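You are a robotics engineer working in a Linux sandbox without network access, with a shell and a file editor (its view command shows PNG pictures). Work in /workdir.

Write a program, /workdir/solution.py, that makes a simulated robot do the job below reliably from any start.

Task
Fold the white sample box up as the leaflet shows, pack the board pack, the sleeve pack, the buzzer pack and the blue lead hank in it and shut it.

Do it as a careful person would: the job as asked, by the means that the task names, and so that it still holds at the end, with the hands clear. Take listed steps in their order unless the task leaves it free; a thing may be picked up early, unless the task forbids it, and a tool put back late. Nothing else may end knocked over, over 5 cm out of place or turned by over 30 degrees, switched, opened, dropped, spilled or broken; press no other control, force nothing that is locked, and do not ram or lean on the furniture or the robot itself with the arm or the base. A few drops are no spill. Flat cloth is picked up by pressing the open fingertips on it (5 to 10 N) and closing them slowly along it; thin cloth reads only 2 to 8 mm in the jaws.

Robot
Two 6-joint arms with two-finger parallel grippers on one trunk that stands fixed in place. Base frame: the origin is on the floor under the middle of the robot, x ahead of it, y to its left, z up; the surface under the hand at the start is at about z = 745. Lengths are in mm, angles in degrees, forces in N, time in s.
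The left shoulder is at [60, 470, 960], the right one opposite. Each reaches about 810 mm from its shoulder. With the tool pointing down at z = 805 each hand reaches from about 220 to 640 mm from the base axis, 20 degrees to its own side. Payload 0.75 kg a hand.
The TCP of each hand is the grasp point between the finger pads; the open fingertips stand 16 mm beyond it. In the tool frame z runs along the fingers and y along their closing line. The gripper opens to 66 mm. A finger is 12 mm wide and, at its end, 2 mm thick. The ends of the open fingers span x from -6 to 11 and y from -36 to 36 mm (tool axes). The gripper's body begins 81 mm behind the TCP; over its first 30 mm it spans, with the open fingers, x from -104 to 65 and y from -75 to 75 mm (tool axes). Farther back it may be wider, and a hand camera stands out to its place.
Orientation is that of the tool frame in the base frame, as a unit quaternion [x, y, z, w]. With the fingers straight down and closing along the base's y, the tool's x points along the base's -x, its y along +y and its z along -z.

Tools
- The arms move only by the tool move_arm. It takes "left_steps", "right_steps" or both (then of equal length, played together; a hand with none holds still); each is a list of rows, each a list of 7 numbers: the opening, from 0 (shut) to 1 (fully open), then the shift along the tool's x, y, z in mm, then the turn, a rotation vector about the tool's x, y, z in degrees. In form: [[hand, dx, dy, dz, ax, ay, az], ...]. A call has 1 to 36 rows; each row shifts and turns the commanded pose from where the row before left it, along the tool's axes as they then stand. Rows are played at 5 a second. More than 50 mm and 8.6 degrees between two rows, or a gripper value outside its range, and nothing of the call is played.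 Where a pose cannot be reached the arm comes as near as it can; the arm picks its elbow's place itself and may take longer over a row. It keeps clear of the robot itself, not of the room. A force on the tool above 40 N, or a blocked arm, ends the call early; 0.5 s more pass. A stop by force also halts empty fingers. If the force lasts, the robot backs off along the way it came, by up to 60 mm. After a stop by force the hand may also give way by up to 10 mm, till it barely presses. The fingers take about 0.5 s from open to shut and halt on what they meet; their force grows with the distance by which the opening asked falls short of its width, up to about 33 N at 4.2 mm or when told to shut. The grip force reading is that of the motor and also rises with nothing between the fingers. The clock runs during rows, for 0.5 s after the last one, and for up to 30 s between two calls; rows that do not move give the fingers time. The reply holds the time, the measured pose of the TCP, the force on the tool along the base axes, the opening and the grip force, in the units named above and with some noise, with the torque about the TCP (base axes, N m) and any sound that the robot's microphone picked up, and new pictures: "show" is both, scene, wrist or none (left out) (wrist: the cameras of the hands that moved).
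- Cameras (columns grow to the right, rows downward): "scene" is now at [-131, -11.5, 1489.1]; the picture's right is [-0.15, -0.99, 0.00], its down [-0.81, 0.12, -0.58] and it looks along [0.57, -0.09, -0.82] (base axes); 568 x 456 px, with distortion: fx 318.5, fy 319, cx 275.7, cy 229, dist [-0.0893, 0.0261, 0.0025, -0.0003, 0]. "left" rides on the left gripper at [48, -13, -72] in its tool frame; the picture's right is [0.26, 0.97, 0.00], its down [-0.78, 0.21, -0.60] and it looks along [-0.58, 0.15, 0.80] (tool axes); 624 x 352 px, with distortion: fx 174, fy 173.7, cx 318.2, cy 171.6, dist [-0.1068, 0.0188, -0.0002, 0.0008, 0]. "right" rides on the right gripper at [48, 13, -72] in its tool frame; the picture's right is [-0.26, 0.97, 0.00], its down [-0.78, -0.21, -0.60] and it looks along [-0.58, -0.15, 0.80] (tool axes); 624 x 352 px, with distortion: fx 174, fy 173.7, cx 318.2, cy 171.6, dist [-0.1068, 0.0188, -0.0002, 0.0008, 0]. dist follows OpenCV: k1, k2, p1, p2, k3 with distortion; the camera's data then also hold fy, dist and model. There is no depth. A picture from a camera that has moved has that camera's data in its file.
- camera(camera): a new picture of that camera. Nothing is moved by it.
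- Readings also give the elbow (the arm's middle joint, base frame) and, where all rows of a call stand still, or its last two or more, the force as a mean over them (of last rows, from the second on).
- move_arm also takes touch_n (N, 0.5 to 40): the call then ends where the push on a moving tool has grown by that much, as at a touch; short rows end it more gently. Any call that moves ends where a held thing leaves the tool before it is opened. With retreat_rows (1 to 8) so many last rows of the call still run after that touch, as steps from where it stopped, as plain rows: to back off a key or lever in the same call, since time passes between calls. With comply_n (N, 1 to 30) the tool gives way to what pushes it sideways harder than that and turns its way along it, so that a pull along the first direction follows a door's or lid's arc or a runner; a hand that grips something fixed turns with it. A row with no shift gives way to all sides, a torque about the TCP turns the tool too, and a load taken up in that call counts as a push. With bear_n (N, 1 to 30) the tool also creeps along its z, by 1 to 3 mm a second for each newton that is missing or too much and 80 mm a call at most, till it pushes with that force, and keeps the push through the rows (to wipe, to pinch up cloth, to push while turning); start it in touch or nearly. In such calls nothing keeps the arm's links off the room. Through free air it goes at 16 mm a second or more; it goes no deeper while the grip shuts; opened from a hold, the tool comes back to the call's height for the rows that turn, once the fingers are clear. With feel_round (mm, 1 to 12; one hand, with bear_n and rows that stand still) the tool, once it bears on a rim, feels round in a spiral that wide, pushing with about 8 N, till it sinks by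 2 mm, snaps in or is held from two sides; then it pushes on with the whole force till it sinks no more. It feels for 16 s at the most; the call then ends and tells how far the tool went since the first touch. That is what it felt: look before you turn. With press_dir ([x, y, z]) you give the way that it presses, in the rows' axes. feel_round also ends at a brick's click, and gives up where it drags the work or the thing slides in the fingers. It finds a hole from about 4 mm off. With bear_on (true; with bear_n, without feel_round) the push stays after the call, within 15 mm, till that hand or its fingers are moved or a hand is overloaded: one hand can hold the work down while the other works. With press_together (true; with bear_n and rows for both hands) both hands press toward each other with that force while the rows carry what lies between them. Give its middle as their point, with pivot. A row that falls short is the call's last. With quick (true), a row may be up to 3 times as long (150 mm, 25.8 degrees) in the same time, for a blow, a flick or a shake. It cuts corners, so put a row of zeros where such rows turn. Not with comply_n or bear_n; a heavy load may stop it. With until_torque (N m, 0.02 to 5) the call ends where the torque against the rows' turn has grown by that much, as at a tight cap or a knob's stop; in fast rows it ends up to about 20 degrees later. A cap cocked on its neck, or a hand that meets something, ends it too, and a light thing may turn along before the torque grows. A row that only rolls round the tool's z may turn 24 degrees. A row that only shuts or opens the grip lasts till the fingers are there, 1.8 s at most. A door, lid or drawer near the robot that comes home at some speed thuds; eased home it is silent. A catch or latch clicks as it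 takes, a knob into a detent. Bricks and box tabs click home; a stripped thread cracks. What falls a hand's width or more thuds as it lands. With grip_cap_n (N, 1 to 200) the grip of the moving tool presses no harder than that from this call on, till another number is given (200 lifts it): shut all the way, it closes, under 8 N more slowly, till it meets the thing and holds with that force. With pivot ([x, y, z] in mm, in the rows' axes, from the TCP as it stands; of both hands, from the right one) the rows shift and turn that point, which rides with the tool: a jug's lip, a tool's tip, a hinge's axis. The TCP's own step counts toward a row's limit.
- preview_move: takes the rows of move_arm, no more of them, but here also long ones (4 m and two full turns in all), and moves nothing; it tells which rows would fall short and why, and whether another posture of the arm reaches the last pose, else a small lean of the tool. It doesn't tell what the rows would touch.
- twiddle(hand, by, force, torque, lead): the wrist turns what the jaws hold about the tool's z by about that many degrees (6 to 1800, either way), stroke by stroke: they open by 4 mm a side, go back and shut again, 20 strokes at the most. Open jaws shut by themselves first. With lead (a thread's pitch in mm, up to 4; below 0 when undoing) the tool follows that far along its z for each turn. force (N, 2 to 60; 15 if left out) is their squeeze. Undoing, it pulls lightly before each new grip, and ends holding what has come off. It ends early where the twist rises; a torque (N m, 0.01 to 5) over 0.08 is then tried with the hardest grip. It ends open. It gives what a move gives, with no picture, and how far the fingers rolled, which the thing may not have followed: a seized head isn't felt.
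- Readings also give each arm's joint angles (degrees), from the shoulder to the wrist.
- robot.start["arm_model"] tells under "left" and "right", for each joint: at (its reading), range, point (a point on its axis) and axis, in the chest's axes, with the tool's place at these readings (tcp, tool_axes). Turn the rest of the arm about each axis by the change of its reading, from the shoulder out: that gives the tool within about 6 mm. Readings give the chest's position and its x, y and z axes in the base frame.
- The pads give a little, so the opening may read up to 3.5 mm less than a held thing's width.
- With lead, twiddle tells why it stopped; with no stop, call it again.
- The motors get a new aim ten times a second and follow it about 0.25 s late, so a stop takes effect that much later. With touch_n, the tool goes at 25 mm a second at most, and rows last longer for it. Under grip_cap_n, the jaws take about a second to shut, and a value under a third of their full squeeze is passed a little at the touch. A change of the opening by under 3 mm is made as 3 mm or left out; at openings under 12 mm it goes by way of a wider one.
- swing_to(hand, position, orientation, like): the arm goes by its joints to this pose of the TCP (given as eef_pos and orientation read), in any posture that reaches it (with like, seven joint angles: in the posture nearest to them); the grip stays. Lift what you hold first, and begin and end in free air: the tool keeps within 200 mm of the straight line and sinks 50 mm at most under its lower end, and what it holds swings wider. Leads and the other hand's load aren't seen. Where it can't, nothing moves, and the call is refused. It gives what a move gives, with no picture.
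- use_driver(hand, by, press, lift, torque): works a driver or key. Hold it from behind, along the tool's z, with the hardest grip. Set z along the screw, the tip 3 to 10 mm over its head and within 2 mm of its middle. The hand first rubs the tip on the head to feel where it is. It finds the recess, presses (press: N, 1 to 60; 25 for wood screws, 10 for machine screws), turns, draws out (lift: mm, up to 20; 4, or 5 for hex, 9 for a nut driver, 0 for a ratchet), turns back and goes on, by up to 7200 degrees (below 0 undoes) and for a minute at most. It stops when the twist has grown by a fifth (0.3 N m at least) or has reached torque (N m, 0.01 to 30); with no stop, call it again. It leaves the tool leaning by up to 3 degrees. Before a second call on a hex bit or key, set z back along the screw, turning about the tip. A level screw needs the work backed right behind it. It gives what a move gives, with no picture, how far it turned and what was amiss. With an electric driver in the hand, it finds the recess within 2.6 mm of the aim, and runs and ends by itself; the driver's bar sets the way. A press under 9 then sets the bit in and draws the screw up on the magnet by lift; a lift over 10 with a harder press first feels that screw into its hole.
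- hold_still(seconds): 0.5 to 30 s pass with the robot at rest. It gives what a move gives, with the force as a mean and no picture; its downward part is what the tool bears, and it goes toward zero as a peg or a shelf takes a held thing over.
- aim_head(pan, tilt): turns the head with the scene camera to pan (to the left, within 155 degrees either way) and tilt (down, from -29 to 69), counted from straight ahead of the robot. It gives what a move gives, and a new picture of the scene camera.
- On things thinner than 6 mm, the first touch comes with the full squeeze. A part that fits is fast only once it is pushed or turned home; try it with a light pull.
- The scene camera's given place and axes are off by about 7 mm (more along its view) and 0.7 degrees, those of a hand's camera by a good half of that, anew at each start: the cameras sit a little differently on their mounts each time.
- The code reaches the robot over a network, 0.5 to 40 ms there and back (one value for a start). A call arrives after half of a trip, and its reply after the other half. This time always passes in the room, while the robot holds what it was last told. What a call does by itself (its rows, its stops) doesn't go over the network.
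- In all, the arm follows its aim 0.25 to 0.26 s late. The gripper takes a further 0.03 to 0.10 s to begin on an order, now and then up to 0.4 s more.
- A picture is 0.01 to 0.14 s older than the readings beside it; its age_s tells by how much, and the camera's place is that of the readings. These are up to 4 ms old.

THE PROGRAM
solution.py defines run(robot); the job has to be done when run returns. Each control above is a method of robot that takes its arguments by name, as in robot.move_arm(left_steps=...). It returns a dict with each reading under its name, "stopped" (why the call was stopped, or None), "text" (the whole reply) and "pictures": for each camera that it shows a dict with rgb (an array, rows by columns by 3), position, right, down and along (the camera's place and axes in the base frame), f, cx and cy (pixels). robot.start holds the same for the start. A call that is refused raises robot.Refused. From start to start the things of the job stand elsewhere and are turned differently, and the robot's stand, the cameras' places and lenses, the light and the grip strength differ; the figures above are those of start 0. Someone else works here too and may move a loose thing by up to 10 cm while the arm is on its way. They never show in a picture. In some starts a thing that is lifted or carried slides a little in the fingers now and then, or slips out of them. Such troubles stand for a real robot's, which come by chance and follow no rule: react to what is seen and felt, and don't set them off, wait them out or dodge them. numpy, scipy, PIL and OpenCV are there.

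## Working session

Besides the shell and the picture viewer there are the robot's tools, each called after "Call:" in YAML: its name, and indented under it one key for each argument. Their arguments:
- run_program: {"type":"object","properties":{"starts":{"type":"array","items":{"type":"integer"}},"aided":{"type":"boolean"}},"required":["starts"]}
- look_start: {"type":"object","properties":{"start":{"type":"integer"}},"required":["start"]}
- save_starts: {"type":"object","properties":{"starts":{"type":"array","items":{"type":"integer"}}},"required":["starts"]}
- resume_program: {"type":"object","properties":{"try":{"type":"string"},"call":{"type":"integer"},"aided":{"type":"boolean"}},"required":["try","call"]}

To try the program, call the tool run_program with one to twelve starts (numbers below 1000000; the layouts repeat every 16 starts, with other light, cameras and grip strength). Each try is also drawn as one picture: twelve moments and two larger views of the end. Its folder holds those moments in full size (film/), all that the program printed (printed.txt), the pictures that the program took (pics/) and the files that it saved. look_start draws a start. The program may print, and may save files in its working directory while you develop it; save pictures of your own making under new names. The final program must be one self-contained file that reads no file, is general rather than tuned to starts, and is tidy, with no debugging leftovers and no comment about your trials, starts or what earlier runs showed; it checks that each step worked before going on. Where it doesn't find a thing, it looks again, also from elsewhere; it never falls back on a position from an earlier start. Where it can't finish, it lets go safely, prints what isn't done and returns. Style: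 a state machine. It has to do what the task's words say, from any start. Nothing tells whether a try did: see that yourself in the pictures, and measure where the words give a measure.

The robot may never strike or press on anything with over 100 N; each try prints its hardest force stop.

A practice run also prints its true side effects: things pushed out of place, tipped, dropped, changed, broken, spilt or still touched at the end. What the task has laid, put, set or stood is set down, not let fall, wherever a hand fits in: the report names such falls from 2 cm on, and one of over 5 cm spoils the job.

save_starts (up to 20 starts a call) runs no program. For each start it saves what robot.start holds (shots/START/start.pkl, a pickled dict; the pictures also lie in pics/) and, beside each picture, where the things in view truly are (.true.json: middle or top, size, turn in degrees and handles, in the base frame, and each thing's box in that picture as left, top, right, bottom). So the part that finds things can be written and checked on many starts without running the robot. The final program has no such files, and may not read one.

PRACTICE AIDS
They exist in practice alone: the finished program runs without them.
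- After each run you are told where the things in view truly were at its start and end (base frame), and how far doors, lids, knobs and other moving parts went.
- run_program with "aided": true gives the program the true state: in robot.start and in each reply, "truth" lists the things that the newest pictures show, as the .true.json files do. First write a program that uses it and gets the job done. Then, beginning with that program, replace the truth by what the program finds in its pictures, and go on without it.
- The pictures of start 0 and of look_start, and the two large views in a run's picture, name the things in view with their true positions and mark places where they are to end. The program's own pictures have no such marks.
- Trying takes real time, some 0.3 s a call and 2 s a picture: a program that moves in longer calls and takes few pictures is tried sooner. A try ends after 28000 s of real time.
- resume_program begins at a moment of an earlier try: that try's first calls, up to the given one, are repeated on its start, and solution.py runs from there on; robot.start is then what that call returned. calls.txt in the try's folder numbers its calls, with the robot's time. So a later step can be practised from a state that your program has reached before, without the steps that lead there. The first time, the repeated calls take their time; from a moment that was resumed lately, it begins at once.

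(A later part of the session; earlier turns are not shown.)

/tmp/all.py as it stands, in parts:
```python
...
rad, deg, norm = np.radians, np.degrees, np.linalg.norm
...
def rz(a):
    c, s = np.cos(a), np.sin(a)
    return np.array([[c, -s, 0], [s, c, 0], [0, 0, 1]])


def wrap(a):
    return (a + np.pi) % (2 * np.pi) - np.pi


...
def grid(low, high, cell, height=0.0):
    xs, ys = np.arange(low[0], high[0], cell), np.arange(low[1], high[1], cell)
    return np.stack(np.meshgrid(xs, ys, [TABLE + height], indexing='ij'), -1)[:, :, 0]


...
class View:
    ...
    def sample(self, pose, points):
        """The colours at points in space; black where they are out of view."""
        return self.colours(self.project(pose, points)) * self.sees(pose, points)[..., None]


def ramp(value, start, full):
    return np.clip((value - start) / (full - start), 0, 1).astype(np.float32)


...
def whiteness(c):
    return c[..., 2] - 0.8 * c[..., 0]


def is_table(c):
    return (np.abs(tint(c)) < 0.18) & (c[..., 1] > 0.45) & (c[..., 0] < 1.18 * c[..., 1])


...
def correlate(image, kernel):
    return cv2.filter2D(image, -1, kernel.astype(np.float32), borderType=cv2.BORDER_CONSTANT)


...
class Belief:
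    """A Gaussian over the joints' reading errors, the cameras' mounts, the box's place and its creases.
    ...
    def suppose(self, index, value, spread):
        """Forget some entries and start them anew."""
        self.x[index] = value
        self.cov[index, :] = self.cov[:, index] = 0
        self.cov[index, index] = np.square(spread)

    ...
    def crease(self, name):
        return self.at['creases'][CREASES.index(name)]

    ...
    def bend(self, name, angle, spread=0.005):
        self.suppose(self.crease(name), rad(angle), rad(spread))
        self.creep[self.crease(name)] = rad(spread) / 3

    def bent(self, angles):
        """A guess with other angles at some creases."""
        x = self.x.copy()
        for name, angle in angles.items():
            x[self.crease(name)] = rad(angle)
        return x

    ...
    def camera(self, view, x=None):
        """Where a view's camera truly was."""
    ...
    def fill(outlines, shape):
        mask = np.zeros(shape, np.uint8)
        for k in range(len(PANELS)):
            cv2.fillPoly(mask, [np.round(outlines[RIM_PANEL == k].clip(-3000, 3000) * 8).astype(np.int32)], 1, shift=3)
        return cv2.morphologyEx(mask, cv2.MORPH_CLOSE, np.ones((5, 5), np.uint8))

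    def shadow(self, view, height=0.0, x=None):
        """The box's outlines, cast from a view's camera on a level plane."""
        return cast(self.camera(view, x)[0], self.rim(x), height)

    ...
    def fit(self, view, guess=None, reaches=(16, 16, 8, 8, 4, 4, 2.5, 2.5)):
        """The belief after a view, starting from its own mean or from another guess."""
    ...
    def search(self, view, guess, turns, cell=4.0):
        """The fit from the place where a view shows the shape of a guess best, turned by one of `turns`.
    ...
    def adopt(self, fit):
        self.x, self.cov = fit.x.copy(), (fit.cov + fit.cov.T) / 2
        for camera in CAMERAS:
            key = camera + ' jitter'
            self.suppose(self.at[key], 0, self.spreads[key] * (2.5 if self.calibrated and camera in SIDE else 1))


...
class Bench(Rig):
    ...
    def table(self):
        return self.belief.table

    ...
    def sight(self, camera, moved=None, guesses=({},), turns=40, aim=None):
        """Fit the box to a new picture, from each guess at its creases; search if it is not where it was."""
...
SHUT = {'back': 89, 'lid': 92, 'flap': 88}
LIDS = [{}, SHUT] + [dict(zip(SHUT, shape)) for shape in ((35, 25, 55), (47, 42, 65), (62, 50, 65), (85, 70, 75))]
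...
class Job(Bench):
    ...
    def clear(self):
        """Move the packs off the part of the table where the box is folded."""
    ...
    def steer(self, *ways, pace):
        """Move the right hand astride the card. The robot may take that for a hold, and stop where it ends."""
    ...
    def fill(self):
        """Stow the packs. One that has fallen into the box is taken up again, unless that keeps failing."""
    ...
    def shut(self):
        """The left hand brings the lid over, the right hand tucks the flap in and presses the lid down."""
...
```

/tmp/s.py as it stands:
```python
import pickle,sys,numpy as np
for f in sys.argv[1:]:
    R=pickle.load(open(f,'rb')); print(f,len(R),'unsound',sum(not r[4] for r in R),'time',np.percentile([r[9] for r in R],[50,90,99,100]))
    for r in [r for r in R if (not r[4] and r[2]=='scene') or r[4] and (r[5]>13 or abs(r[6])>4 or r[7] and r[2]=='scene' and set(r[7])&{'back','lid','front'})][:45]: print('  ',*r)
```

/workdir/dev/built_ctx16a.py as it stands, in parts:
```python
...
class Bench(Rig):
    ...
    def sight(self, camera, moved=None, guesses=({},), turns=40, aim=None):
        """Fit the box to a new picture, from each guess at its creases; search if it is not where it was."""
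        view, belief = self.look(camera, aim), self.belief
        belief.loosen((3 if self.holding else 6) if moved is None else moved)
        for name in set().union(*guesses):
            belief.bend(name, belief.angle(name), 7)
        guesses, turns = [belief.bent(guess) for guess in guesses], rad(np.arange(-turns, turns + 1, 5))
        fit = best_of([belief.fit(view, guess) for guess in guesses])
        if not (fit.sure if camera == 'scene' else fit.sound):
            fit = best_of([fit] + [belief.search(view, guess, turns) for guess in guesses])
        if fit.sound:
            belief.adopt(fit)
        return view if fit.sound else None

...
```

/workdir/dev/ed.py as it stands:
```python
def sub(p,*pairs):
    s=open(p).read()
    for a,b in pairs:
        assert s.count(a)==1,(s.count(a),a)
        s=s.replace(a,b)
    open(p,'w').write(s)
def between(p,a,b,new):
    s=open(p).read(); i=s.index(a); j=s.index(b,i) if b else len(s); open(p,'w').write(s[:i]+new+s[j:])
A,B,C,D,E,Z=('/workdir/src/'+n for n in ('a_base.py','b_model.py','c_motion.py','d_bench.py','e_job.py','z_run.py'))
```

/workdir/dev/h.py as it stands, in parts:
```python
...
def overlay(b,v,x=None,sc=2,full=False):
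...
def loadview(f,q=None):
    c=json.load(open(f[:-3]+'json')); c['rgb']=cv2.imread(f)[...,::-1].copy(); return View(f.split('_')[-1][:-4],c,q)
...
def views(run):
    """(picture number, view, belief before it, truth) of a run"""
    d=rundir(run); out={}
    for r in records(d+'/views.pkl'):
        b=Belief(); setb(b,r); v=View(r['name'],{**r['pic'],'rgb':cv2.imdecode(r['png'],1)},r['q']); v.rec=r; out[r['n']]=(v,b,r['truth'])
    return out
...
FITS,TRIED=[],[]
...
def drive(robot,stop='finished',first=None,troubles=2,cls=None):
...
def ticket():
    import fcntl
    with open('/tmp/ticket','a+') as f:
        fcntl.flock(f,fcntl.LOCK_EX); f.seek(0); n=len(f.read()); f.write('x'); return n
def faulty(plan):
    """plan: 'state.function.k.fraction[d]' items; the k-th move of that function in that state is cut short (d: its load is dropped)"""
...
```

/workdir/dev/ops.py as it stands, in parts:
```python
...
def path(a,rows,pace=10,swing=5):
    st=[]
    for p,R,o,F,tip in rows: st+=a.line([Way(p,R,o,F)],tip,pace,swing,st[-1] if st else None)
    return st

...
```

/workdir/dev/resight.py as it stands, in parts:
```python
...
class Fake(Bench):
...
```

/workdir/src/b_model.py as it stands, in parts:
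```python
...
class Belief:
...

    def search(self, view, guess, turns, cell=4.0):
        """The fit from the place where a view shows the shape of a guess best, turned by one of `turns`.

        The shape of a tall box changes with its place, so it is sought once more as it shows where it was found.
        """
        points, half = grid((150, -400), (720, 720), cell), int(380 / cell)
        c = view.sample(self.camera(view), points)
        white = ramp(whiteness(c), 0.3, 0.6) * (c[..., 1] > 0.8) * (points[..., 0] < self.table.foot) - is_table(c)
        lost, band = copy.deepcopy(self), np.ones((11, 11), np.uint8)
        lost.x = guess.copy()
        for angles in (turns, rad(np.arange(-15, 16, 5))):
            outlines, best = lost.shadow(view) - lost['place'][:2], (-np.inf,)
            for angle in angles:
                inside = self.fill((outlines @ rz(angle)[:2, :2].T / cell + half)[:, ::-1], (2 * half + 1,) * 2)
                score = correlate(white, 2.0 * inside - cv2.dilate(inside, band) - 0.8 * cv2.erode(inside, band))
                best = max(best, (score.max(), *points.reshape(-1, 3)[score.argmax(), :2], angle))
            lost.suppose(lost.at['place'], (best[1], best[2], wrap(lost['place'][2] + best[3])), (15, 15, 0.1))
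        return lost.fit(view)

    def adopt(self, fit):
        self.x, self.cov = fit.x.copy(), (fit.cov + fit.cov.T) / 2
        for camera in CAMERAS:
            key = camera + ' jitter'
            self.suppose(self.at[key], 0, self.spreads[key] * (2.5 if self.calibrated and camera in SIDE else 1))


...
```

View /tmp/o.png

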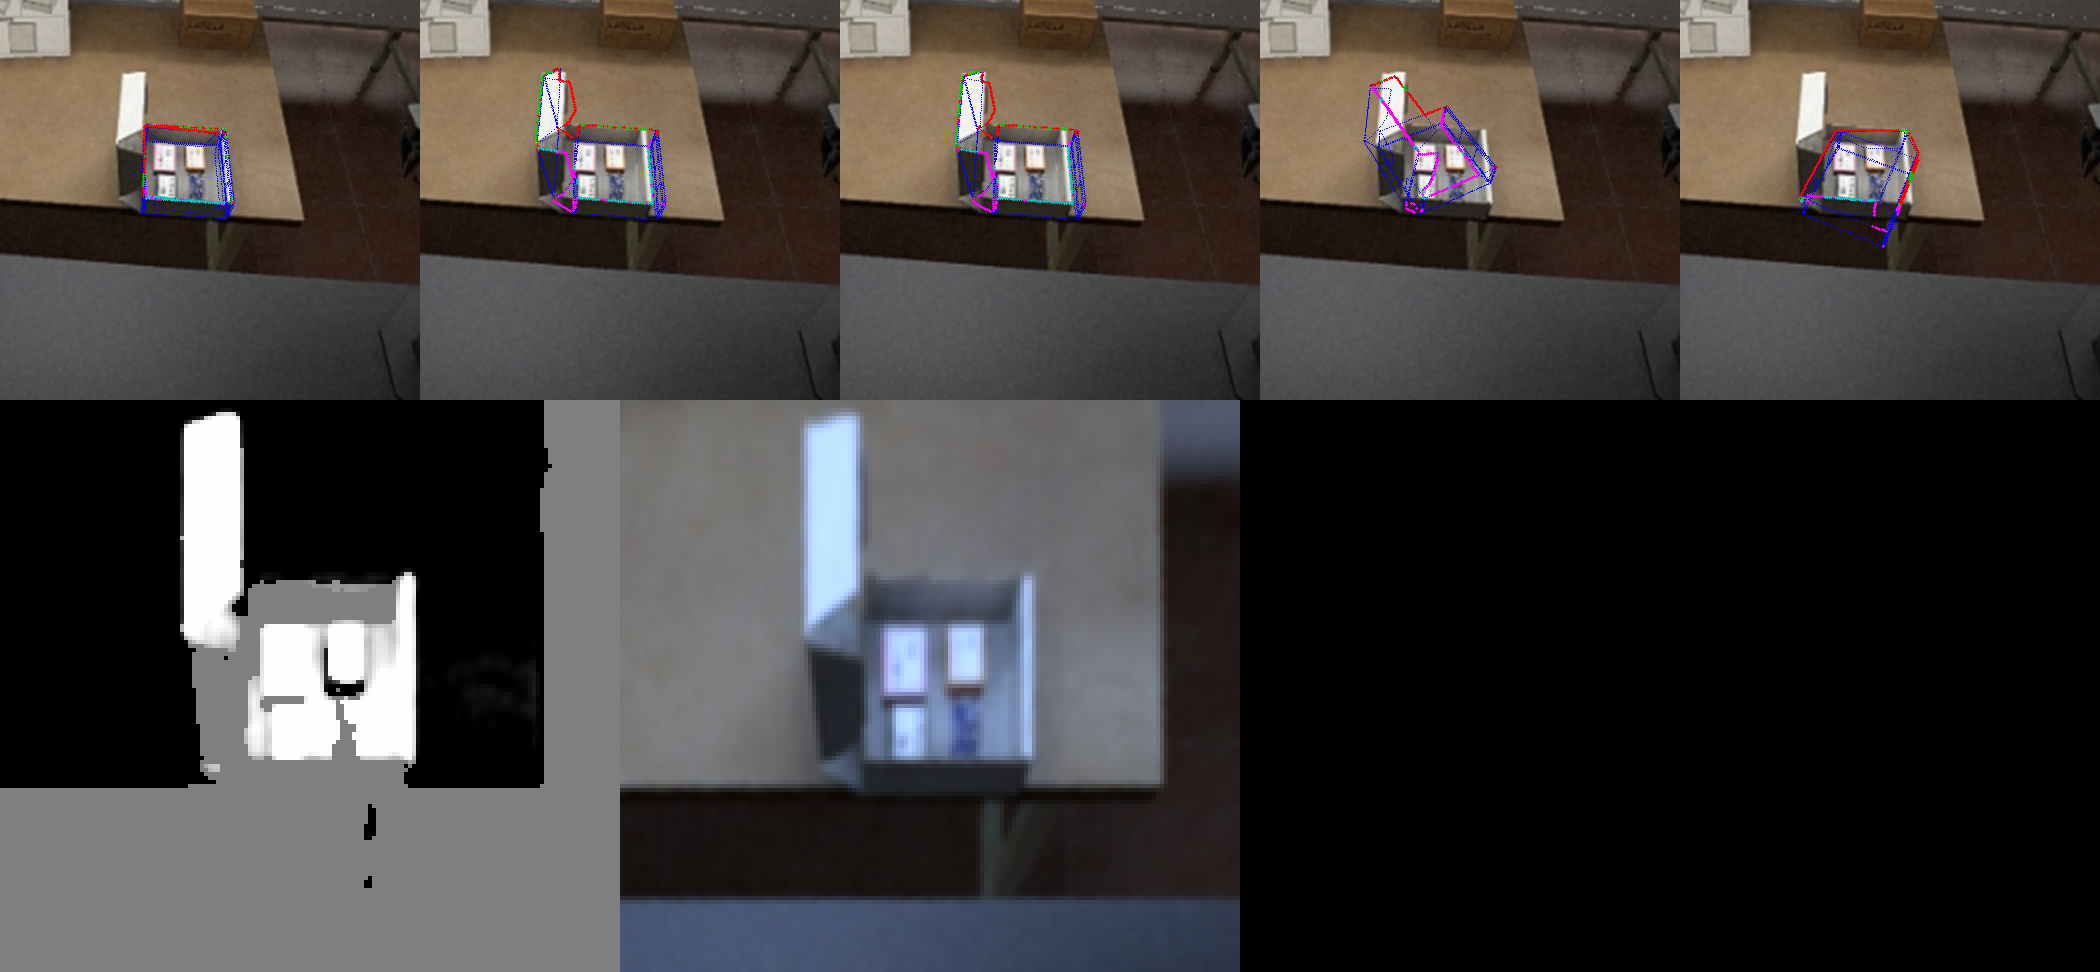

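```bash
cd /workdir && cat > /tmp/o2.py <<'EOF'
import sys; sys.path.insert(0,'/workdir/dev')
from resight import *
import h
np.set_printoptions(precision=2)
v0,b,T=views('113')[350]; v=loadview('/workdir/runs/111_start870013/pics/404_scene.png'); v.rec=v0.rec
for n,a in (('back',89),('lid',92),('flap',88)): b.bend(n,a,7)
b.x[:2]=410,-12
F=Belief.fit
def ff(s,view,*a,**k):
    print('  start',s.x[:2],round(deg(s.x[2])))
    for r in ((16,16,8,8,4,4,2.5,2.5),(8,8,4,4,2.5,2.5),(4,4,4,2.5,2.5)):
        f=F(s,view,reaches=r); print('    ',r[0],f.x[:2],round(deg(f.x[2])),deg(f.x[[s.crease(k) for k in SHUT]]),f[2:4],round(f.merit))
    return f
Belief.fit=ff
for g in LIDS[2:5]:
    print(g); b.search(v,b.bent(g),rad(np.arange(-40,41,5)))
EOF
python3 /tmp/o2.py
```

```text
{'back': 35, 'lid': 25, 'flap': 55}
  start [ 406. -112.] -16
     16 [ 410.76 -125.24] 0 [43.55 33.13 56.  ] (126, 48) 8
     8 [ 409.92 -113.29] -10 [38.46 27.38 55.  ] (38, 81) -205
     4 [ 409.11 -113.66] -11 [37.86 27.42 55.  ] (44, 82) -205
{'back': 47, 'lid': 42, 'flap': 65}
  start [ 410. -104.] 4
     16 [ 410.86 -124.93] 0 [41.45 35.74 65.16] (133, 36) 35
     8 [ 410.81 -124.83] 0 [41.53 35.67 64.78] (131, 36) 33
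     4 [ 410.79 -102.52] 0 [49.63 41.83 64.42] (69, 77) -115
{'back': 62, 'lid': 50, 'flap': 65}
  start [450. -96.] 34
     16 [438.39 -82.69] 31 [51.28 43.13 65.38] (17, 36) -147
     8 [454.69 -83.92] 32 [59.58 47.88 64.95] (9, 40) -209
     4 [451.27 -99.35] 34 [61.02 48.27 65.  ] (26, 77) -301
```

```bash
cd /workdir && cat > /tmp/o2.py <<'EOF'
import sys; sys.path.insert(0,'/workdir/dev')
from resight import *
import h
np.set_printoptions(precision=2)
v0,b,T=views('113')[350]; v=loadview('/workdir/runs/111_start870013/pics/404_scene.png'); v.rec=v0.rec
for n,a in (('back',89),('lid',92),('flap',88)): b.bend(n,a,7)
F=Belief.fit
def ff(s,view,*a,**k):
    print('  start',s.x[:2],round(deg(s.x[2])))
    for sp in (15,5,2,1):
        s.suppose(s.at['place'],s['place'],(sp,sp,.1))
        f=F(s,view); c=copy.deepcopy(s); c.x=f.x.copy(); c.suppose(c.at['place'],c['place'],(8,8,.05)); g=F(c,view); print('    ',sp,f.x[:2],round(deg(f.x[2])),deg(f.x[[s.crease(k) for k in SHUT]]),f[2:4],round(f.merit),g.x[:2],round(g.merit))
    return f
Belief.fit=ff
for y,yaw in ((-12,-1),(-50,1),(-150,3)):
  b.x[:3]=410,y,rad(yaw)
  for g in LIDS[3:4]:
    print(g); b.search(v,b.bent(g),rad(np.arange(-40,41,5)))
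EOF
python3 /tmp/o2.py
```

```text
{'back': 47, 'lid': 42, 'flap': 65}
  start [ 410. -104.] 4
     15 [ 410.83 -124.71] 0 [41.38 35.9  65.25] (130, 36) 31 [ 410.74 -124.95] 32
     5 [ 410.44 -100.19] 0 [45.29 40.94 70.3 ] (142, 3) 131 [410.34 -99.66] 138
     2 [ 410.29 -103.12] 0 [43.95 41.54 70.87] (145, 1) 137 [ 410.17 -124.21] 40
     1 [ 410.11 -103.74] 0 [43.73 41.6  70.83] (146, 1) 138 [ 410.06 -124.31] 46
{'back': 47, 'lid': 42, 'flap': 65}
  start [ 414. -104.] 6
     15 [ 410.88 -124.81] 0 [41.45 35.78 65.11] (131, 36) 33 [ 410.79 -124.91] 32
     5 [ 411.03 -100.04] 0 [45.3  40.98 70.25] (143, 3) 133 [410.77 -99.64] 133
     2 [ 412.45 -103.05] 0 [43.23 42.42 71.14] (150, 1) 142 [ 411.97 -124.46] 43
     1 [ 413.44 -103.68] 0 [42.41 43.24 71.62] (156, 1) 147 [ 412.68 -124.75] 41
{'back': 47, 'lid': 42, 'flap': 65}
  start [426. -96.] 8
     15 [ 411.2  -124.75] 0 [41.4  35.83 65.03] (129, 36) 33 [ 411.04 -124.78] 31
     5 [415.74 -98.02] 1 [43.96 43.2  69.37] (142, 12) 112 [412.13 -98.91] 146
     2 [425.9  -95.51] 1 [44.26 43.89 70.07] (78, 55) -37 [411.77 -99.17] 139
     1 [425.98 -95.98] 0 [45.48 42.16 69.59] (78, 55) -37 [411.63 -99.14] 137
```

```bash
cd /workdir && cat > /tmp/o3.py <<'EOF'
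import sys; sys.path.insert(0,'/workdir/dev')
from resight import *
np.set_printoptions(precision=2)
v0,b,T=views('113')[350]; v=loadview('/workdir/runs/111_start870013/pics/404_scene.png'); v.rec=v0.rec
for n,a in (('back',89),('lid',92),('flap',88)): b.bend(n,a)
for y in (20,-12,-40,-60,-80,-104,-150):
    c=copy.deepcopy(b); c.x[:2]=410,y; j=Fake(v,c); ok=j.sight('scene',guesses=LIDS); print(y,ok is not None,c.x[:3],round(c.angle('back')),round(c.angle('lid')),FITS[-1:],len(TRIED)); TRIED.clear()
EOF
python3 - <<'EOF'
import sys; sys.path.insert(0,'dev')
from ed import *
between(B,"    def search(self, view, guess, turns, cell=4.0):","    def adopt(self, fit):",'''    def search(self, view, guess, turns, cell=4.0):
        """Fits from the place where a view shows the shape of a guess best, turned by one of `turns`."""
        points = grid((150, -400), (720, 720), cell)
        c = view.sample(self.camera(view), points)
        white = ramp(whiteness(c), 0.3, 0.6) * (c[..., 1] > 0.8) * (points[..., 0] < self.table.foot) - is_table(c)
        outlines, half, best = self.shadow(view, x=guess) - self['place'][:2], int(380 / cell), (-np.inf,)
        for angle in turns:
            inside = self.fill((outlines @ rz(angle)[:2, :2].T / cell + half)[:, ::-1], (2 * half + 1,) * 2)
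            band = np.ones((11, 11), np.uint8)
            score = correlate(white, 2.0 * inside - cv2.dilate(inside, band) - 0.8 * cv2.erode(inside, band))
            best = max(best, (score.max(), *points.reshape(-1, 3)[score.argmax(), :2], angle))
        lost = copy.deepcopy(self)
        lost.x = guess.copy()
        for mm in (15, 5):
            lost.suppose(lost.at['place'], (best[1], best[2], wrap(self['place'][2] + best[3])), (mm, mm, 0.1))
            yield lost.fit(view)

''')
sub(D,("[belief.search(view, guess, turns) for guess in guesses])","[other for guess in guesses for other in belief.search(view, guess, turns)])"))
EOF
python3 /tmp/o3.py
python3 - <<'EOF'
import sys; sys.path.insert(0,'/workdir/dev')
from ed import *
between(B,"    def search(self, view, guess, turns, cell=4.0):","    def adopt(self, fit):",'''    def search(self, view, guess, turns, cell=4.0):
        """Fits from the place where a view shows the shape of a guess best, turned by one of `turns`.

        The shape of a tall box changes with its place, so it is sought once more as it shows where it was found.
        """
        points, half = grid((150, -400), (720, 720), cell), int(380 / cell)
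        c = view.sample(self.camera(view), points)
        white = ramp(whiteness(c), 0.3, 0.6) * (c[..., 1] > 0.8) * (points[..., 0] < self.table.foot) - is_table(c)
        lost, band = copy.deepcopy(self), np.ones((11, 11), np.uint8)
        lost.x = guess.copy()
        for angles, mm in ((turns, 15), (rad(np.arange(-15, 16, 5)), 6)):
            outlines, best = lost.shadow(view) - lost['place'][:2], (-np.inf,)
            for angle in angles:
                inside = self.fill((outlines @ rz(angle)[:2, :2].T / cell + half)[:, ::-1], (2 * half + 1,) * 2)
                score = correlate(white, 2.0 * inside - cv2.dilate(inside, band) - 0.8 * cv2.erode(inside, band))
                best = max(best, (score.max(), *points.reshape(-1, 3)[score.argmax(), :2], angle))
            lost.suppose(lost.at['place'], (best[1], best[2], wrap(lost['place'][2] + best[3])), (mm, mm, 0.1))
            yield lost.fit(view)

''')
EOF
echo; python3 /tmp/o3.py
```

```text
20 True [ 409.09 -103.63   -0.01] 43 42 [(146, 1)] 18
-12 False [410.   -12.    -0.02] 89 92 [(146, 1)] 18
-40 True [ 410.6  -103.41   -0.01] 43 42 [(148, 1)] 18
-60 True [410.58 -71.37  -0.01] 50 46 [(147, 5)] 18
-80 True [ 410.67 -102.98   -0.  ] 44 42 [(150, 1)] 18
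-104 True [ 410.45 -100.04   -0.  ] 45 41 [(141, 2)] 6
-150 True [410.53 -96.21   0.01] 47 41 [(148, 6)] 18

20 False [410.    20.    -0.02] 89 92 [] 18
-12 True [410.52 -99.82  -0.  ] 45 41 [(144, 2)] 18
-40 True [410.52 -99.82  -0.  ] 45 41 [(144, 2)] 18
-60 True [412.55 -99.71   0.  ] 45 41 [(145, 3)] 18
-80 True [412.55 -99.71   0.  ] 45 41 [(145, 3)] 18
-104 True [ 410.45 -100.04   -0.  ] 45 41 [(141, 2)] 6
-150 True [410.97 -98.72   0.  ] 46 41 [(147, 4)] 18
```

```bash
cd /workdir && ls runs/*/views.pkl | cut -d/ -f2 | cut -d_ -f1 | uniq -c | tail -22 | tr '\n' ' '; (time python3 dev/resight.py /tmp/r1.pkl 2 109 095) 2>&1 | tail -3 & (cd /workdir; time python3 dev/resight.py /tmp/r2.pkl 2 091 089) 2>&1 | tail -3; wait; python3 /tmp/s.py /tmp/r1.pkl /tmp/r2.pkl
```

```text
      1 085       1 086       1 087       1 088       6 089       1 090      12 091       4 094       6 095       1 096       1 101       1 102       1 103       1 104       1 105       1 106       1 107       1 108       8 109       1 112       1 113       1 114 real	1m3.926s
user	1m1.095s
sys	0m0.295s
real	5m30.030s
user	9m27.153s
sys	0m0.888s
/tmp/r1.pkl 22 unsound 0 time [ 0.95   2.69  15.011 15.2  ]
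/tmp/r2.pkl 117 unsound 0 time [ 6.     6.78  10.672 14.2  ]
```

```bash
cd /workdir && for d in runs/109_* runs/112_*; do echo $d $(grep "== shut" $d/log.txt) $(grep -c TROUBLE $d/log.txt); done; cat > solution.py <<'EOF'
import sys; sys.path.insert(0,'/workdir/dev')
from h import *
WATCH[:]=['back','lid','flap','left wing','right wing']
PLANS=['shut.steer.1.70','shut.steer.2.60','shut.shut.3.80','shut.shut.5.90','shut.steer.3.40','shut.shut.6.80']
def run(robot): drive(robot,troubles=4,cls=faulty(PLANS[ticket()%len(PLANS)]))
EOF
rm -f /tmp/ticket; cat dev/lg.sh
```

```text
runs/109_start161 2
runs/109_start203 0
runs/109_start215 0
runs/109_start30000 0
runs/109_start41201 0
runs/109_start680010 2
runs/109_start710014 0
runs/109_start97208 0
runs/112_start870013 == shut: call 327 t=784 0
#!/bin/bash
# lg.sh RUN from to [width]
awk -v a=$2 -v b=$3 '{ if (match($0,/^\[[0-9]+\]/)) n=substr($0,2,RLENGTH-2)+0; if (n>=a && n<=b) print }' $(ls -d /workdir/runs/$1* | tail -1)/log.txt | grep -v "peek\|park:\|let_go\|^==" | tr -s ' ' | cut -c1-${4:-140}
```

```bash
cd /workdir && grep "== shut" runs/09[15]_*/log.txt runs/10[1-8]_*/log.txt | head -30; dev/lg.sh 112 327 352 150
```

```text
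runs/091_start108410/log.txt:== shut: call 332 t=794
runs/091_start119612/log.txt:== shut: call 333 t=799
runs/091_start130813/log.txt:== shut: call 341 t=805
runs/091_start142014/log.txt:== shut: call 320 t=771
runs/091_start153215/log.txt:== shut: call 327 t=793
runs/091_start30000/log.txt:== shut: call 329 t=793
runs/091_start41201/log.txt:== shut: call 360 t=844
runs/091_start52402/log.txt:== shut: call 397 t=884
runs/091_start63604/log.txt:== shut: call 338 t=791
runs/091_start74805/log.txt:== shut: call 303 t=742
runs/091_start86006/log.txt:== shut: call 346 t=826
runs/091_start97208/log.txt:== shut: call 314 t=762
[328] bring:1348 SEE scene (154, 5) [401.5 -13.9 -1.1] err [-2.7 4.7 0.1] fw=90/89 top=89/90 bw=35/32 lid=21/25 flap=53/55 rs=90/90 rbe=88/88 rfe=87/9
[329] shut:1770 r [ 0.7 -109.8 74.5] lag [-0.7 -0.2 0.5] o 0.0 F 16 ls=90 rs=90 fw=89 top=90 bw=32 lid?=25 flap?=55 lw=92 rw?=91
[330] shut:1770 SEE right (53, 3) [400.5 -17.7 -1. ] err [-3.7 0.9 0.2] fw=90/89 top=89/90 bw=34/32 lid=21/25 flap=53/55 rs=90/90 rbe=88/88 rfe=87/90 
[331] shut:1771 r [ -1.1 -82.4 36. ] lag [1.1 0.4 2. ] o 0.0 F 15 ls=90 rs=90 fw=89 top=90 bw=32 lid=25 flap?=55 lw?=92 rw?=91
[332] shut:1772 SEE scene (184, 6) [401.1 -14.9 -1.2] err [-3.1 3.7 0. ] fw=90/89 top=89/90 bw=34/32 lid=22/25 flap=53/55 rs=89/90 rbe=87/88 rfe=87/90
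[333] shut:1775 l [ -0.4 287.7 73.4] lag [ 0.4 -1.4 -0.9] o 65.7 F 10 ls=90 rs=90 fw=89 top=90 bw?=32 lid=25 flap=55 lw=92 rw=91
[334] shut:1776 l [ -1.6 168.8 40.7] lag [1.6 0.2 1.2] o 65.7 F 12 ls?=90 rs?=90 fw=89 top=90 bw=32 lid=25 flap?=55 lw=92 rw=91
[335] shut:1779 l [-3.6 57. 51.2] lag [3.6 1.8 7.1] o 66.0 F 8 ls?=90 rs?=90 fw=90 top=90 bw=90 lid=64 flap=55 lw=92 rw?=91
[336] shut:1783 l [-1.2 56.2 49.3] lag [ 1.2 -1. 5.5] o 66.0 F 14 ls?=90 rs?=90 fw=90 top=90 bw=90 lid=71 flap=55 lw=92 rw?=91
[337] shut:1786 r [ -0.8 -73.1 98. ] lag [0.8 2.6 2.5] o 66.0 F 22 ls?=90 rs?=90 fw=89 top=90 bw=90 lid=71 flap=55 lw=92 rw?=91
[338] shut:1788 l [ 0.1 78. 42.9] lag [-0.1 -1. 3.1] o 0.0 F 13 ls?=90 rs?=90 fw=89 top=90 bw=89 lid=68 flap=55 lw=92 rw?=91
[339] shut:1790 r [ -0.2 -46.1 93.2] lag [0.2 1.1 0.3] o 41.9 F 16 ls?=90 rs?=90 fw=89 top=90 bw=88 lid=70 flap=112 lw=92 rw?=91
[340] shut:1793 r [ -2.4 -48.5 70.5] lag [ 2.4 -1.5 1. ] o 41.9 F 8 ls?=90 rs?=90 fw=89 top=90 bw=87 lid=80 flap=113 lw=92 rw?=91
[341] shut:1794 r [ -1.7 -65.7 54. ] lag [1.7 0.7 3. ] o 46.2 F 22 ls?=90 rs?=90 fw=89 top=90 bw=88 lid=94 flap=86 lw=91 rw?=91
[343] shut:1797 l [ 0.8 139. 67.2] lag [-0.8 1. 2.8] o 0.0 F 16 ls=90 rs?=90 fw=89 top=90 bw=88 lid=95 flap=85 lw=91 rw=91
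[344] shut:1798 r [ 0.1 -100. 117. ] lag [-0.1 -0. 3. ] o 46.2 F 21 ls?=90 rs?=90 fw=89 top=90 bw=88 lid=95 flap=85 lw=91 rw?=91
[348] inspect:1806 SEE scene (168, 9) [401.7 -15.8 -1.7] err [-3. 8.2 0.1] fw=90/89 top=89/90 bw=90/88 lid=92/95 flap=88/85 rs=89/90 rbe=88/90 rfe=87/
```

Call:
resume_program:
  try: "112_start870013"
  call: 327
  aided: true

```text
start 870013: the program ran to its end; ended at 919 s after 52 calls; force stops 0; side effects: none; picture: runs/115_start870013/film.png
truly, at the start (base frame, mm): white sample box middle [486.0, 340.0, 746.0], turned 13.0 degrees; board pack middle [460.0, -228.0, 755.0], turned 62.0 degrees; white sample box inside top [486.0, 341.0, 748.0], turned 13.0 degrees; sleeve pack middle [437.0, 85.0, 754.0], turned 168.0 degrees; buzzer pack middle [609.0, -79.0, 754.0], turned 88.0 degrees; blue lead hank middle [470.0, -88.0, 755.0], turned -127.0 degrees; white sample box left side middle [377.0, 314.0, 746.0], turned to 0.0 degrees (shut 90.0, open 0.0); white sample box left front ear middle [401.0, 212.0, 746.0], turned to -0.0 degrees (shut 90.0, open 0.0); white sample box front wall middle [510.0, 238.0, 746.0], turned to -0.0 degrees (shut 90.0, open 0.0); white sample box wall top middle [517.0, 210.0, 746.0], turned to -0.0 degrees (shut 90.0, open 0.0); white sample box left back ear middle [353.0, 416.0, 746.0], turned to 0.0 degrees (shut 90.0, open 0.0); white sample box inner wall middle [523.0, 182.0, 746.0], turned to -0.0 degrees (shut 90.0, open 0.0); white sample box back wall middle [462.0, 442.0, 746.0], turned to -0.0 degrees (shut 90.0, open 0.0); white sample box right side middle [595.0, 366.0, 746.0], turned to -0.0 degrees (shut 90.0, open 0.0); white sample box right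 front ear middle [619.0, 263.0, 746.0], turned to -0.0 degrees (shut 90.0, open 0.0); white sample box right back ear middle [571.0, 467.0, 746.0], turned to 0.0 degrees (shut 90.0, open 0.0)
truly, at the end (base frame, mm): white sample box inside top [413.0, -14.0, 748.0], turned -1.0 degrees; white sample box wall top middle [412.0, -92.0, 798.0], turned to 88.3 degrees (shut 90.0, open 0.0); white sample box front wall middle [412.0, -95.0, 772.0], turned to 89.4 degrees (shut 90.0, open 0.0); white sample box inner wall middle [412.0, -88.0, 773.0], turned to 90.9 degrees (shut 90.0, open 0.0); white sample box back wall middle [414.0, 64.0, 772.0], turned to 87.7 degrees (shut 90.0, open 0.0)
truly, parts that move: white sample box left side turns from 90 (shut) to 0 (open) degrees: 0 at the start, 0 to 152.9 on the way, 89.7 at the end; white sample box left front ear turns from 90 (shut) to 0 (open) degrees: -0 at the start, -52.1 to 142.2 on the way, 89.6 at the end; white sample box front wall turns from 90 (shut) to 0 (open) degrees: -0 at the start, -1.6 to 90.3 on the way, 89.4 at the end; white sample box wall top turns from 90 (shut) to 0 (open) degrees: -0 at the start, -0.2 to 90.5 on the way, 88.3 at the end; white sample box left back ear turns from 90 (shut) to 0 (open) degrees: 0 at the start, -52.1 to 142.9 on the way, 89.5 at the end; white sample box inner wall turns from 90 (shut) to 0 (open) degrees: -0 at the start, -0.1 to 111.2 on the way, 90.9 at the end; white sample box back wall turns from 90 (shut) to 0 (open) degrees: -0 at the start, -0.8 to 90.5 on the way, 87.7 at the end; white sample box right side turns from 90 (shut) to 0 (open) degrees: -0 at the start, -0 to 153 on the way, 90.1 at the end
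plan shut.steer.1.70
TROUBLE in shut call 339: FAULT steer.1 [1837, 1550]
ended at finished t 919 calls 379 real 81
```

```bash
cd /workdir && dev/lg.sh 115 339 380 150
```

```text
[339] steer:1550 r [ 0. -51.4 94.4] lag [-0. 1.9 1.6] o 44.6 F 18 bw=89 lid=68 flap=96 lw?=92 rw?=91
TROUBLE in shut call 339: FAULT steer.1 [1837, 1550]
[349] step:1890 SEE scene (158, 9) [402.2 -46.2 -0.9] err [-2.6 4.7 -0.3] bw=49/49 lid=40/40 flap=58/55 rbe=87/90 rfe=87/90 rw=90/91 lbe=87/90 lfe=86/
[351] bring:1384 SEE scene (157, 13) [402.4 -47. -1. ] err [-2.4 4. -0.4] bw=48/49 lid=41/40 flap=59/55 rbe=87/90 rfe=87/90 rw=90/91 lbe=87/90 lfe=86/
[352] hold_front:1363 r [ -0. -75.9 82.4] lag [ 0. 0.2 -0.9] o 39.7 F 15 bw=49 lid=40 flap?=55 lw=92 rw=91
[353] hold_front:1363 SEE right (72, 0) [401.2 -49.3 -0.8] err [-3.6 1.7 -0.1] bw=48/49 lid=41/40 flap=59/55 rbe=87/88 rfe=86/90 rw=90/91 lbe=87/87 lf
[354] hold_front:1364 r [ 0.2 -75.4 20.6] lag [-0.2 -0.3 0.9] o 39.7 F 7 bw=49 lid=40 flap?=55 lw=92 rw?=91
[355] hold_front:1365 r [ 0.9 -75.9 20.3] lag [-0.9 0.2 1.2] o 8.4 F 7 bw=48 lid=39 flap?=55 lw=92 rw?=91
[356] carry:983 r [ 8.1 -36.2 20.2] lag [ 1.2 -0.1 1.3] o 8.4 F 19 bw=48 lid=39 flap?=55 lw=92 rw?=91
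[357] bring:1388 SEE scene (144, 8) [410.4 -7. -0.2] err [-2.2 3.8 0.2] bw=48/48 lid=40/39 flap=58/55 rbe=87/88 rfe=86/90 rw=90/91 lbe=87/87 lfe=86/90
[358] release:1380 r [-13.3 -78.5 71.4] lag [ 2.4 -0.2 4. ] o 30.4 F 8 bw=48 lid=39 flap?=55 lw=92 rw?=91
[359] shut:1817 r [ -1.2 -108.6 75. ] lag [ 1.2 -1.4 -0. ] o 0.0 F 17 bw=48 lid?=39 flap?=55 lw=92 rw=91
[360] shut:1817 SEE right (47, 5) [407.7 -9.5 -0.1] err [-5.1 0.5 -0.1] bw=47/48 lid=39/39 flap=58/55 rbe=87/88 rfe=86/90 rw=90/91 lbe=87/87 lfe=86/90
[361] shut:1818 r [ -2.3 -82. 35.8] lag [ 2.3 -0. 2.2] o 0.0 F 15 bw=48 lid=39 flap?=55 lw=92 rw=91
[362] shut:1819 SEE scene (156, 7) [409.9 -6.5 -0.2] err [-2.9 3.5 -0.2] bw=48/48 lid=40/39 flap=58/55 rbe=87/88 rfe=86/90 rw=90/91 lbe=87/87 lfe=86/9
[363] shut:1822 l [ -1.1 255.2 91.3] lag [ 1.1 -0.9 1. ] o 65.7 F 11 bw=48 lid=39 flap?=55 lw?=92 rw=91
[364] shut:1823 l [ -0.8 137.3 60.6] lag [ 0.8 -0.4 1.3] o 65.7 F 12 bw=48 lid=39 flap?=55 lw=92 rw=91
[365] shut:1826 l [-4.3 57.3 51. ] lag [4.3 1.5 7.3] o 65.7 F 8 bw=90 lid=64 flap=55 lw=92 rw=91
[366] shut:1830 l [-1.6 55.2 51. ] lag [1.6 0. 3.8] o 65.4 F 13 bw=90 lid=71 flap=55 lw=92 rw=91
[367] shut:1833 r [ -0.8 -72.9 96.9] lag [0.8 2.4 3.6] o 65.7 F 23 bw=90 lid=70 flap=55 lw=92 rw=91
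[368] shut:1835 l [ 2.1 77.8 43.9] lag [-2.1 -0.8 2.1] o 0.0 F 14 bw=90 lid=67 flap=55 lw=92 rw=91
[369] steer:1550 r [ -0.4 -46.2 92. ] lag [0.4 1.2 1.5] o 41.5 F 17 bw=88 lid=70 flap=115 lw=92 rw=91
[370] steer:1550 r [ -2.4 -48.4 70.4] lag [ 2.4 -1.6 1.1] o 41.5 F 7 bw=88 lid=78 flap=115 lw=92 rw=91
[371] steer:1550 r [ -2.6 -65.1 52.8] lag [2.6 0.1 4.2] o 45.9 F 24 bw=88 lid=94 flap=86 lw=92 rw?=91
[373] shut:1844 l [ 1.7 139.3 68.3] lag [-1.7 0.7 1.7] o 0.0 F 15 bw=88 lid=95 flap=85 lw=92 rw=91
[374] shut:1845 r [ -0.1 -99.6 116.9] lag [ 0.1 -0.4 3.1] o 45.9 F 23 bw=88 lid=95 flap=85 lw=92 rw=91
[378] inspect:1854 SEE scene (148, 10) [410.3 -7.7 -0.3] err [-2.7 8.3 0.4] bw=91/88 lid=92/95 flap=88/85 rbe=87/90 rfe=86/90 rw=90/91 lbe=87/90 lfe=8
```

Call:
resume_program:
  try: "112_start870013"
  call: 327
  aided: true

```text
start 870013: the program ran to its end; ended at 955 s after 73 calls; force stops 1, the hardest at 40 N; side effects: none; picture: runs/116_start870013/film.png
truly, at the start (base frame, mm): white sample box middle [486.0, 340.0, 746.0], turned 13.0 degrees; board pack middle [460.0, -228.0, 755.0], turned 62.0 degrees; white sample box inside top [486.0, 341.0, 748.0], turned 13.0 degrees; sleeve pack middle [437.0, 85.0, 754.0], turned 168.0 degrees; buzzer pack middle [609.0, -79.0, 754.0], turned 88.0 degrees; blue lead hank middle [470.0, -88.0, 755.0], turned -127.0 degrees; white sample box left side middle [377.0, 314.0, 746.0], turned to 0.0 degrees (shut 90.0, open 0.0); white sample box left front ear middle [401.0, 212.0, 746.0], turned to -0.0 degrees (shut 90.0, open 0.0); white sample box front wall middle [510.0, 238.0, 746.0], turned to -0.0 degrees (shut 90.0, open 0.0); white sample box wall top middle [517.0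, 210.0, 746.0], turned to -0.0 degrees (shut 90.0, open 0.0); white sample box left back ear middle [353.0, 416.0, 746.0], turned to 0.0 degrees (shut 90.0, open 0.0); white sample box inner wall middle [523.0, 182.0, 746.0], turned to -0.0 degrees (shut 90.0, open 0.0); white sample box back wall middle [462.0, 442.0, 746.0], turned to -0.0 degrees (shut 90.0, open 0.0); white sample box right side middle [595.0, 366.0, 746.0], turned to -0.0 degrees (shut 90.0, open 0.0); white sample box right front ear middle [619.0, 263.0, 746.0], turned to -0.0 degrees (shut 90.0, open 0.0); white sample box right back ear middle [571.0, 467.0, 746.0], turned to 0.0 degrees (shut 90.0, open 0.0)
truly, at the end (base frame, mm): white sample box middle [421.0, -12.0, 746.0], turned 0.0 degrees; board pack middle [450.0, 23.0, 758.0], turned 0.0 degrees; white sample box inside top [421.0, -10.0, 748.0], turned 0.0 degrees; sleeve pack middle [380.0, 19.0, 757.0], turned 177.0 degrees; buzzer pack middle [459.0, -35.0, 757.0], turned -1.0 degrees; blue lead hank middle [387.0, -33.0, 758.0], turned 180.0 degrees; white sample box wall top middle [421.0, -88.0, 798.0], turned to 88.3 degrees (shut 90.0, open 0.0); white sample box front wall middle [421.0, -91.0, 772.0], turned to 89.4 degrees (shut 90.0, open 0.0); white sample box inner wall middle [421.0, -84.0, 773.0], turned to 90.9 degrees (shut 90.0, open 0.0); white sample box left back ear middle [364.0, 65.0, 772.0], turned to 89.4 degrees (shut 90.0, open 0.0); white sample box lid flap middle [421.0, -79.0, 773.0], turned to 86.0 degrees (shut 90.0, open 0.0); white sample box back wall middle [422.0, 68.0, 772.0], turned to 87.6 degrees (shut 90.0, open 0.0)
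truly, parts that move: white sample box left side turns from 90 (shut) to 0 (open) degrees: 0 at the start, 0 to 89.7 on the way, 89.6 at the end; white sample box left front ear turns from 90 (shut) to 0 (open) degrees: -0 at the start, -0 to 89.6 on the way, 89.6 at the end; white sample box front wall turns from 90 (shut) to 0 (open) degrees: -0 at the start, -0 to 90.5 on the way, 89.4 at the end; white sample box wall top turns from 90 (shut) to 0 (open) degrees: -0 at the start, -0 to 90.5 on the way, 88.3 at the end; white sample box left back ear turns from 90 (shut) to 0 (open) degrees: 0 at the start, 0 to 90.1 on the way, 89.4 at the end; white sample box inner wall turns from 90 (shut) to 0 (open) degrees: -0 at the start, -0 to 90.9 on the way, 90.9 at the end; white sample box back wall turns from 90 (shut) to 0 (open) degrees: -0 at the start, -0 to 90.5 on the way, 87.6 at the end; white sample box right side turns from 90 (shut) to 0 (open) degrees: -0 at the start, -0 to 90.1 on the way, 90.1 at the end
plan shut.steer.2.60
TROUBLE in shut call 340: FAULT steer.2 [1840, 1550]
TROUBLE in shut call 367: a move ended early: stopped in row 6 (left hand): the force on the tool passed its limit at 40 N (the readings are from after the stop); the commanded pose is now the measured one [1823, 863, 857]
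ended at finished t 955 calls 400 real 103
```

```bash
cd /workdir && dev/lg.sh 116 340 400 130 | grep -v "hold_front\|steer:\|release\|carry"
```

```text
TROUBLE in shut call 340: FAULT steer.2 [1840, 1550]
[350] step:1890 SEE scene (156, 3) [390.6 -51.4 -3.1] err [-12.2 1.6 -2.5] bw=97/49 lid=78/41 flap=75/62 rbe=87/90 rfe=87/90 rw=89
[352] bring:1384 SEE scene (130, 4) [394.1 -52.8 -0.8] err [-8.7 0.2 -0.2] bw=99/49 lid=80/41 flap=75/62 rbe=87/90 rfe=87/90 rw=89
[359] bring:1388 SEE scene (72, 12) [408.5 -9.2 -0.1] err [-3.7 2.8 0.6] bw=103/47 lid=81/40 flap=75/62 rs=89/90 rbe=87/88 rfe=87/
[361] shut:1817 r [ 0.2 -110.1 76. ] lag [-0.2 0.1 -1. ] o 0.0 F 17 bw=47 lid?=40 flap?=62 lw=92 rw=91
[362] shut:1817 SEE right ('FAIL', [(18, 8), (60, 25), (0, 123), (0, 79)]) [408.5 -9.2 -0.1] err [-3.9 2.2 0.3] bw=103/47 lid=81/4
[363] shut:1817 SEE scene (127, 7) [408. -9. -0.2] err [-4.4 2.4 0.2] bw=104/47 lid=78/40 flap=75/62 rs=89/90 rbe=87/88 rfe=87/90 
[364] shut:1818 r [ -1.8 -83.3 35.8] lag [1.8 1.3 2.2] o 0.0 F 15 bw=47 lid=40 flap?=62 lw=92 rw?=91
[365] shut:1819 SEE scene (131, 7) [407.4 -8.7 -0.2] err [-5. 2.5 0.1] bw=104/47 lid=77/40 flap=75/62 rs=89/90 rbe=87/88 rfe=87/90
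[366] shut:1822 l [ -1.4 118.8 110.1] lag [ 1.4 1.2 -0.8] o 66.0 F 7 bw=33 lid=39 flap=74 lw=92 rw=91
[367] shut:1823 l [ 9.1 62.1 115.6] lag [0. 0. 0.] o 66.0 F 11 bw=67 lid=26 flap=73 lw=92 rw=91
TROUBLE in shut call 367: a move ended early: stopped in row 6 (left hand): the force on the tool passed its limit at 40 N (the re
[377] step:1890 SEE scene (199, 3) [415.7 -3.8 -0.3] err [-3.7 3.2 -0.6] bw=36/37 lid=30/29 flap=54/52 rbe=87/88 rfe=87/90 rw=90/9
[379] bring:1384 SEE scene (190, 2) [416.2 -3.7 -0.2] err [-3.1 3.3 -0.5] bw=35/37 lid=31/29 flap=54/52 rbe=87/88 rfe=86/90 rw=90/
[380] shut:1817 r [ -1. -110.6 72.2] lag [1. 0.6 2.8] o 0.0 F 15 bw=37 lid?=29 flap?=52 lw=92 rw=91
[381] shut:1817 SEE right (48, 3) [414.9 -5.7 0.2] err [-4.5 1.3 0. ] bw=35/37 lid=31/29 flap=54/52 rbe=87/88 rfe=86/90 rw=90/91 l
[382] shut:1818 r [ -1.5 -81.6 38.2] lag [ 1.5 -0.4 -0.2] o 0.0 F 14 bw=37 lid=29 flap?=52 lw=92 rw?=91
[383] shut:1819 SEE scene (193, 4) [416.3 -3.6 -0.1] err [-3.1 2.6 -0.5] bw=35/37 lid=31/29 flap=54/52 rs=86/90 rbe=87/88 rfe=86/9
[384] shut:1822 l [ -1.4 280.2 78.1] lag [ 1.4 -0.9 -0.8] o 66.0 F 10 bw?=37 lid=30 flap=52 lw=92 rw=91
[385] shut:1823 l [ -0.4 163.2 45.8] lag [ 0.4 -1.3 1.1] o 66.0 F 13 bw=37 lid=30 flap?=52 lw=92 rw=91
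[386] shut:1826 l [-4.6 57.6 51. ] lag [4.6 1.2 7.4] o 66.0 F 7 bw=90 lid=65 flap=52 lw=92 rw=91
[387] shut:1830 l [-2.1 56.4 50.6] lag [ 2.1 -1.1 4.2] o 66.0 F 16 bw=90 lid=70 flap=52 lw=92 rw=91
[388] shut:1833 r [ 0.3 -69.3 98.5] lag [-0.3 -1.2 2. ] o 66.0 F 23 bw=90 lid=70 flap=52 lw=92 rw=91
[389] shut:1835 l [-0.3 78.9 43.8] lag [ 0.3 -1.9 2.2] o 0.0 F 14 bw=90 lid=66 flap=52 lw=92 rw=91
[394] shut:1844 l [ 0. 139.1 68.3] lag [-0. 0.9 1.7] o 0.0 F 15 bw=89 lid=92 flap=88 lw=92 rw=91
[395] shut:1845 r [ -0.1 -99.3 120. ] lag [ 0.1 -0.7 -0. ] o 46.2 F 24 bw=88 lid=94 flap=86 lw=92 rw=91
[399] inspect:1854 SEE scene (163, 4) [418.4 -4.5 -0.3] err [-3. 7.5 0.1] bw=90/88 lid=92/94 flap=88/86 rs=86/90 rbe=87/90 rfe=86/
```

```bash
cd /workdir && cat > /tmp/o4.py <<'EOF'
import sys; sys.path.insert(0,'/workdir/dev')
from resight import *
np.set_printoptions(precision=1)
v,b,T=views('116')[350]
print(v.rec['args'], b.x[:3], [round(b.angle(k)) for k in SHUT])
F=Belief.fit; ALL=[]
def ff(s,view,*a,**k):
    f=F(s,view,*a,**k); ALL.append(f); print(f.x[:2],round(deg(f.x[2])),deg(f.x[[s.crease(k) for k in SHUT]]),f[2:4],np.array(f[4:]),round(f.merit),f.sure); return f
Belief.fit=ff
a=dict(v.rec['args']); a.pop('aim'); Fake(v,b).sight('scene',**a)
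ims=[]
for f in sorted(ALL,key=lambda f:-f.merit)[:4]:
    ims.append(overlay(b,v,f.x,sc=3,full=True)[450:1050,700:1200])
cv2.imwrite('/tmp/o.png',np.hstack(ims))
EOF
python3 /tmp/o4.py
```

```text
{'aim': (5, 52), 'moved': 12, 'guesses': [{}, {'back': 89, 'lid': 92, 'flap': 88}, {'back': 35, 'lid': 25, 'flap': 55}, {'back': 47, 'lid': 42, 'flap': 65}, {'back': 62, 'lid': 50, 'flap': 65}, {'back': 85, 'lid': 70, 'flap': 75}]} [400.8 -14.7  -0. ] [90, 66, 53]
[399.4 -32. ] 0 [107.7  74.9  58.1] (103, 25) [ 6.8 40.8] 18 False
[399.6  -2.5] 1 [88.7 95.1 88. ] (65, 52) [ 5.1 56.1] -74 False
[400.1   2.3] 1 [35. 25. 55.] (34, 122) [330.2  54.6] -534 False
[400.7 -24.2] -1 [55.1 43.1 61.1] (110, 11) [ 9.8 34.6] 49 False
[400.8 -17.4] -1 [57.9 42.  60.6] (132, 9) [17.2 41.6] 60 False
[398.4 -45. ] 1 [99.8 83.1 75. ] (111, 9) [ 5.3 34. ] 58 False
[371.4 -29.2] -16 [91.2 66.3 52.7] (52, 28) [ 3.6 33.2] -27 False
[368.  -31.7] -18 [90.  65.2 53.3] (49, 26) [ 4.  30.1] -24 False
[398.9 -54.9] 0 [90.5 92.9 88. ] (105, 10) [ 5.3 28.2] 57 False
[397.4 -55.7] 1 [89.2 93.9 88. ] (103, 10) [ 5.  28.8] 54 False
[399.6 -53.2] -1 [47.2 41.8 58.8] (124, 9) [7.3 0. ] 103 True
[388.8 -51.4] -5 [55.5 32.5 57.3] (82, 33) [12.4  1.7] 18 False
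[400.2 -69.4] -1 [45.7 37.3 63.6] (125, 30) [35.  0.] 45 False
[400.3 -47.7] -1 [49.7 40.9 67.5] (136, 4) [7.5 0. ] 123 True
[404.3 -69.1] 4 [48.6 35.9 67.2] (94, 42) [39.  7.] -15 False
[440.4 -53.1] 25 [51.1 41.3 64.9] (27, 39) [97.8  2.4] -132 False
[390.6 -51.4] -3 [97.1 78.1 74.9] (156, 3) [ 2.2 25.6] 124 False
[368.8 -48. ] -16 [85.6 71.2 74.7] (60, 18) [ 5.8 19.8] 7 False
```

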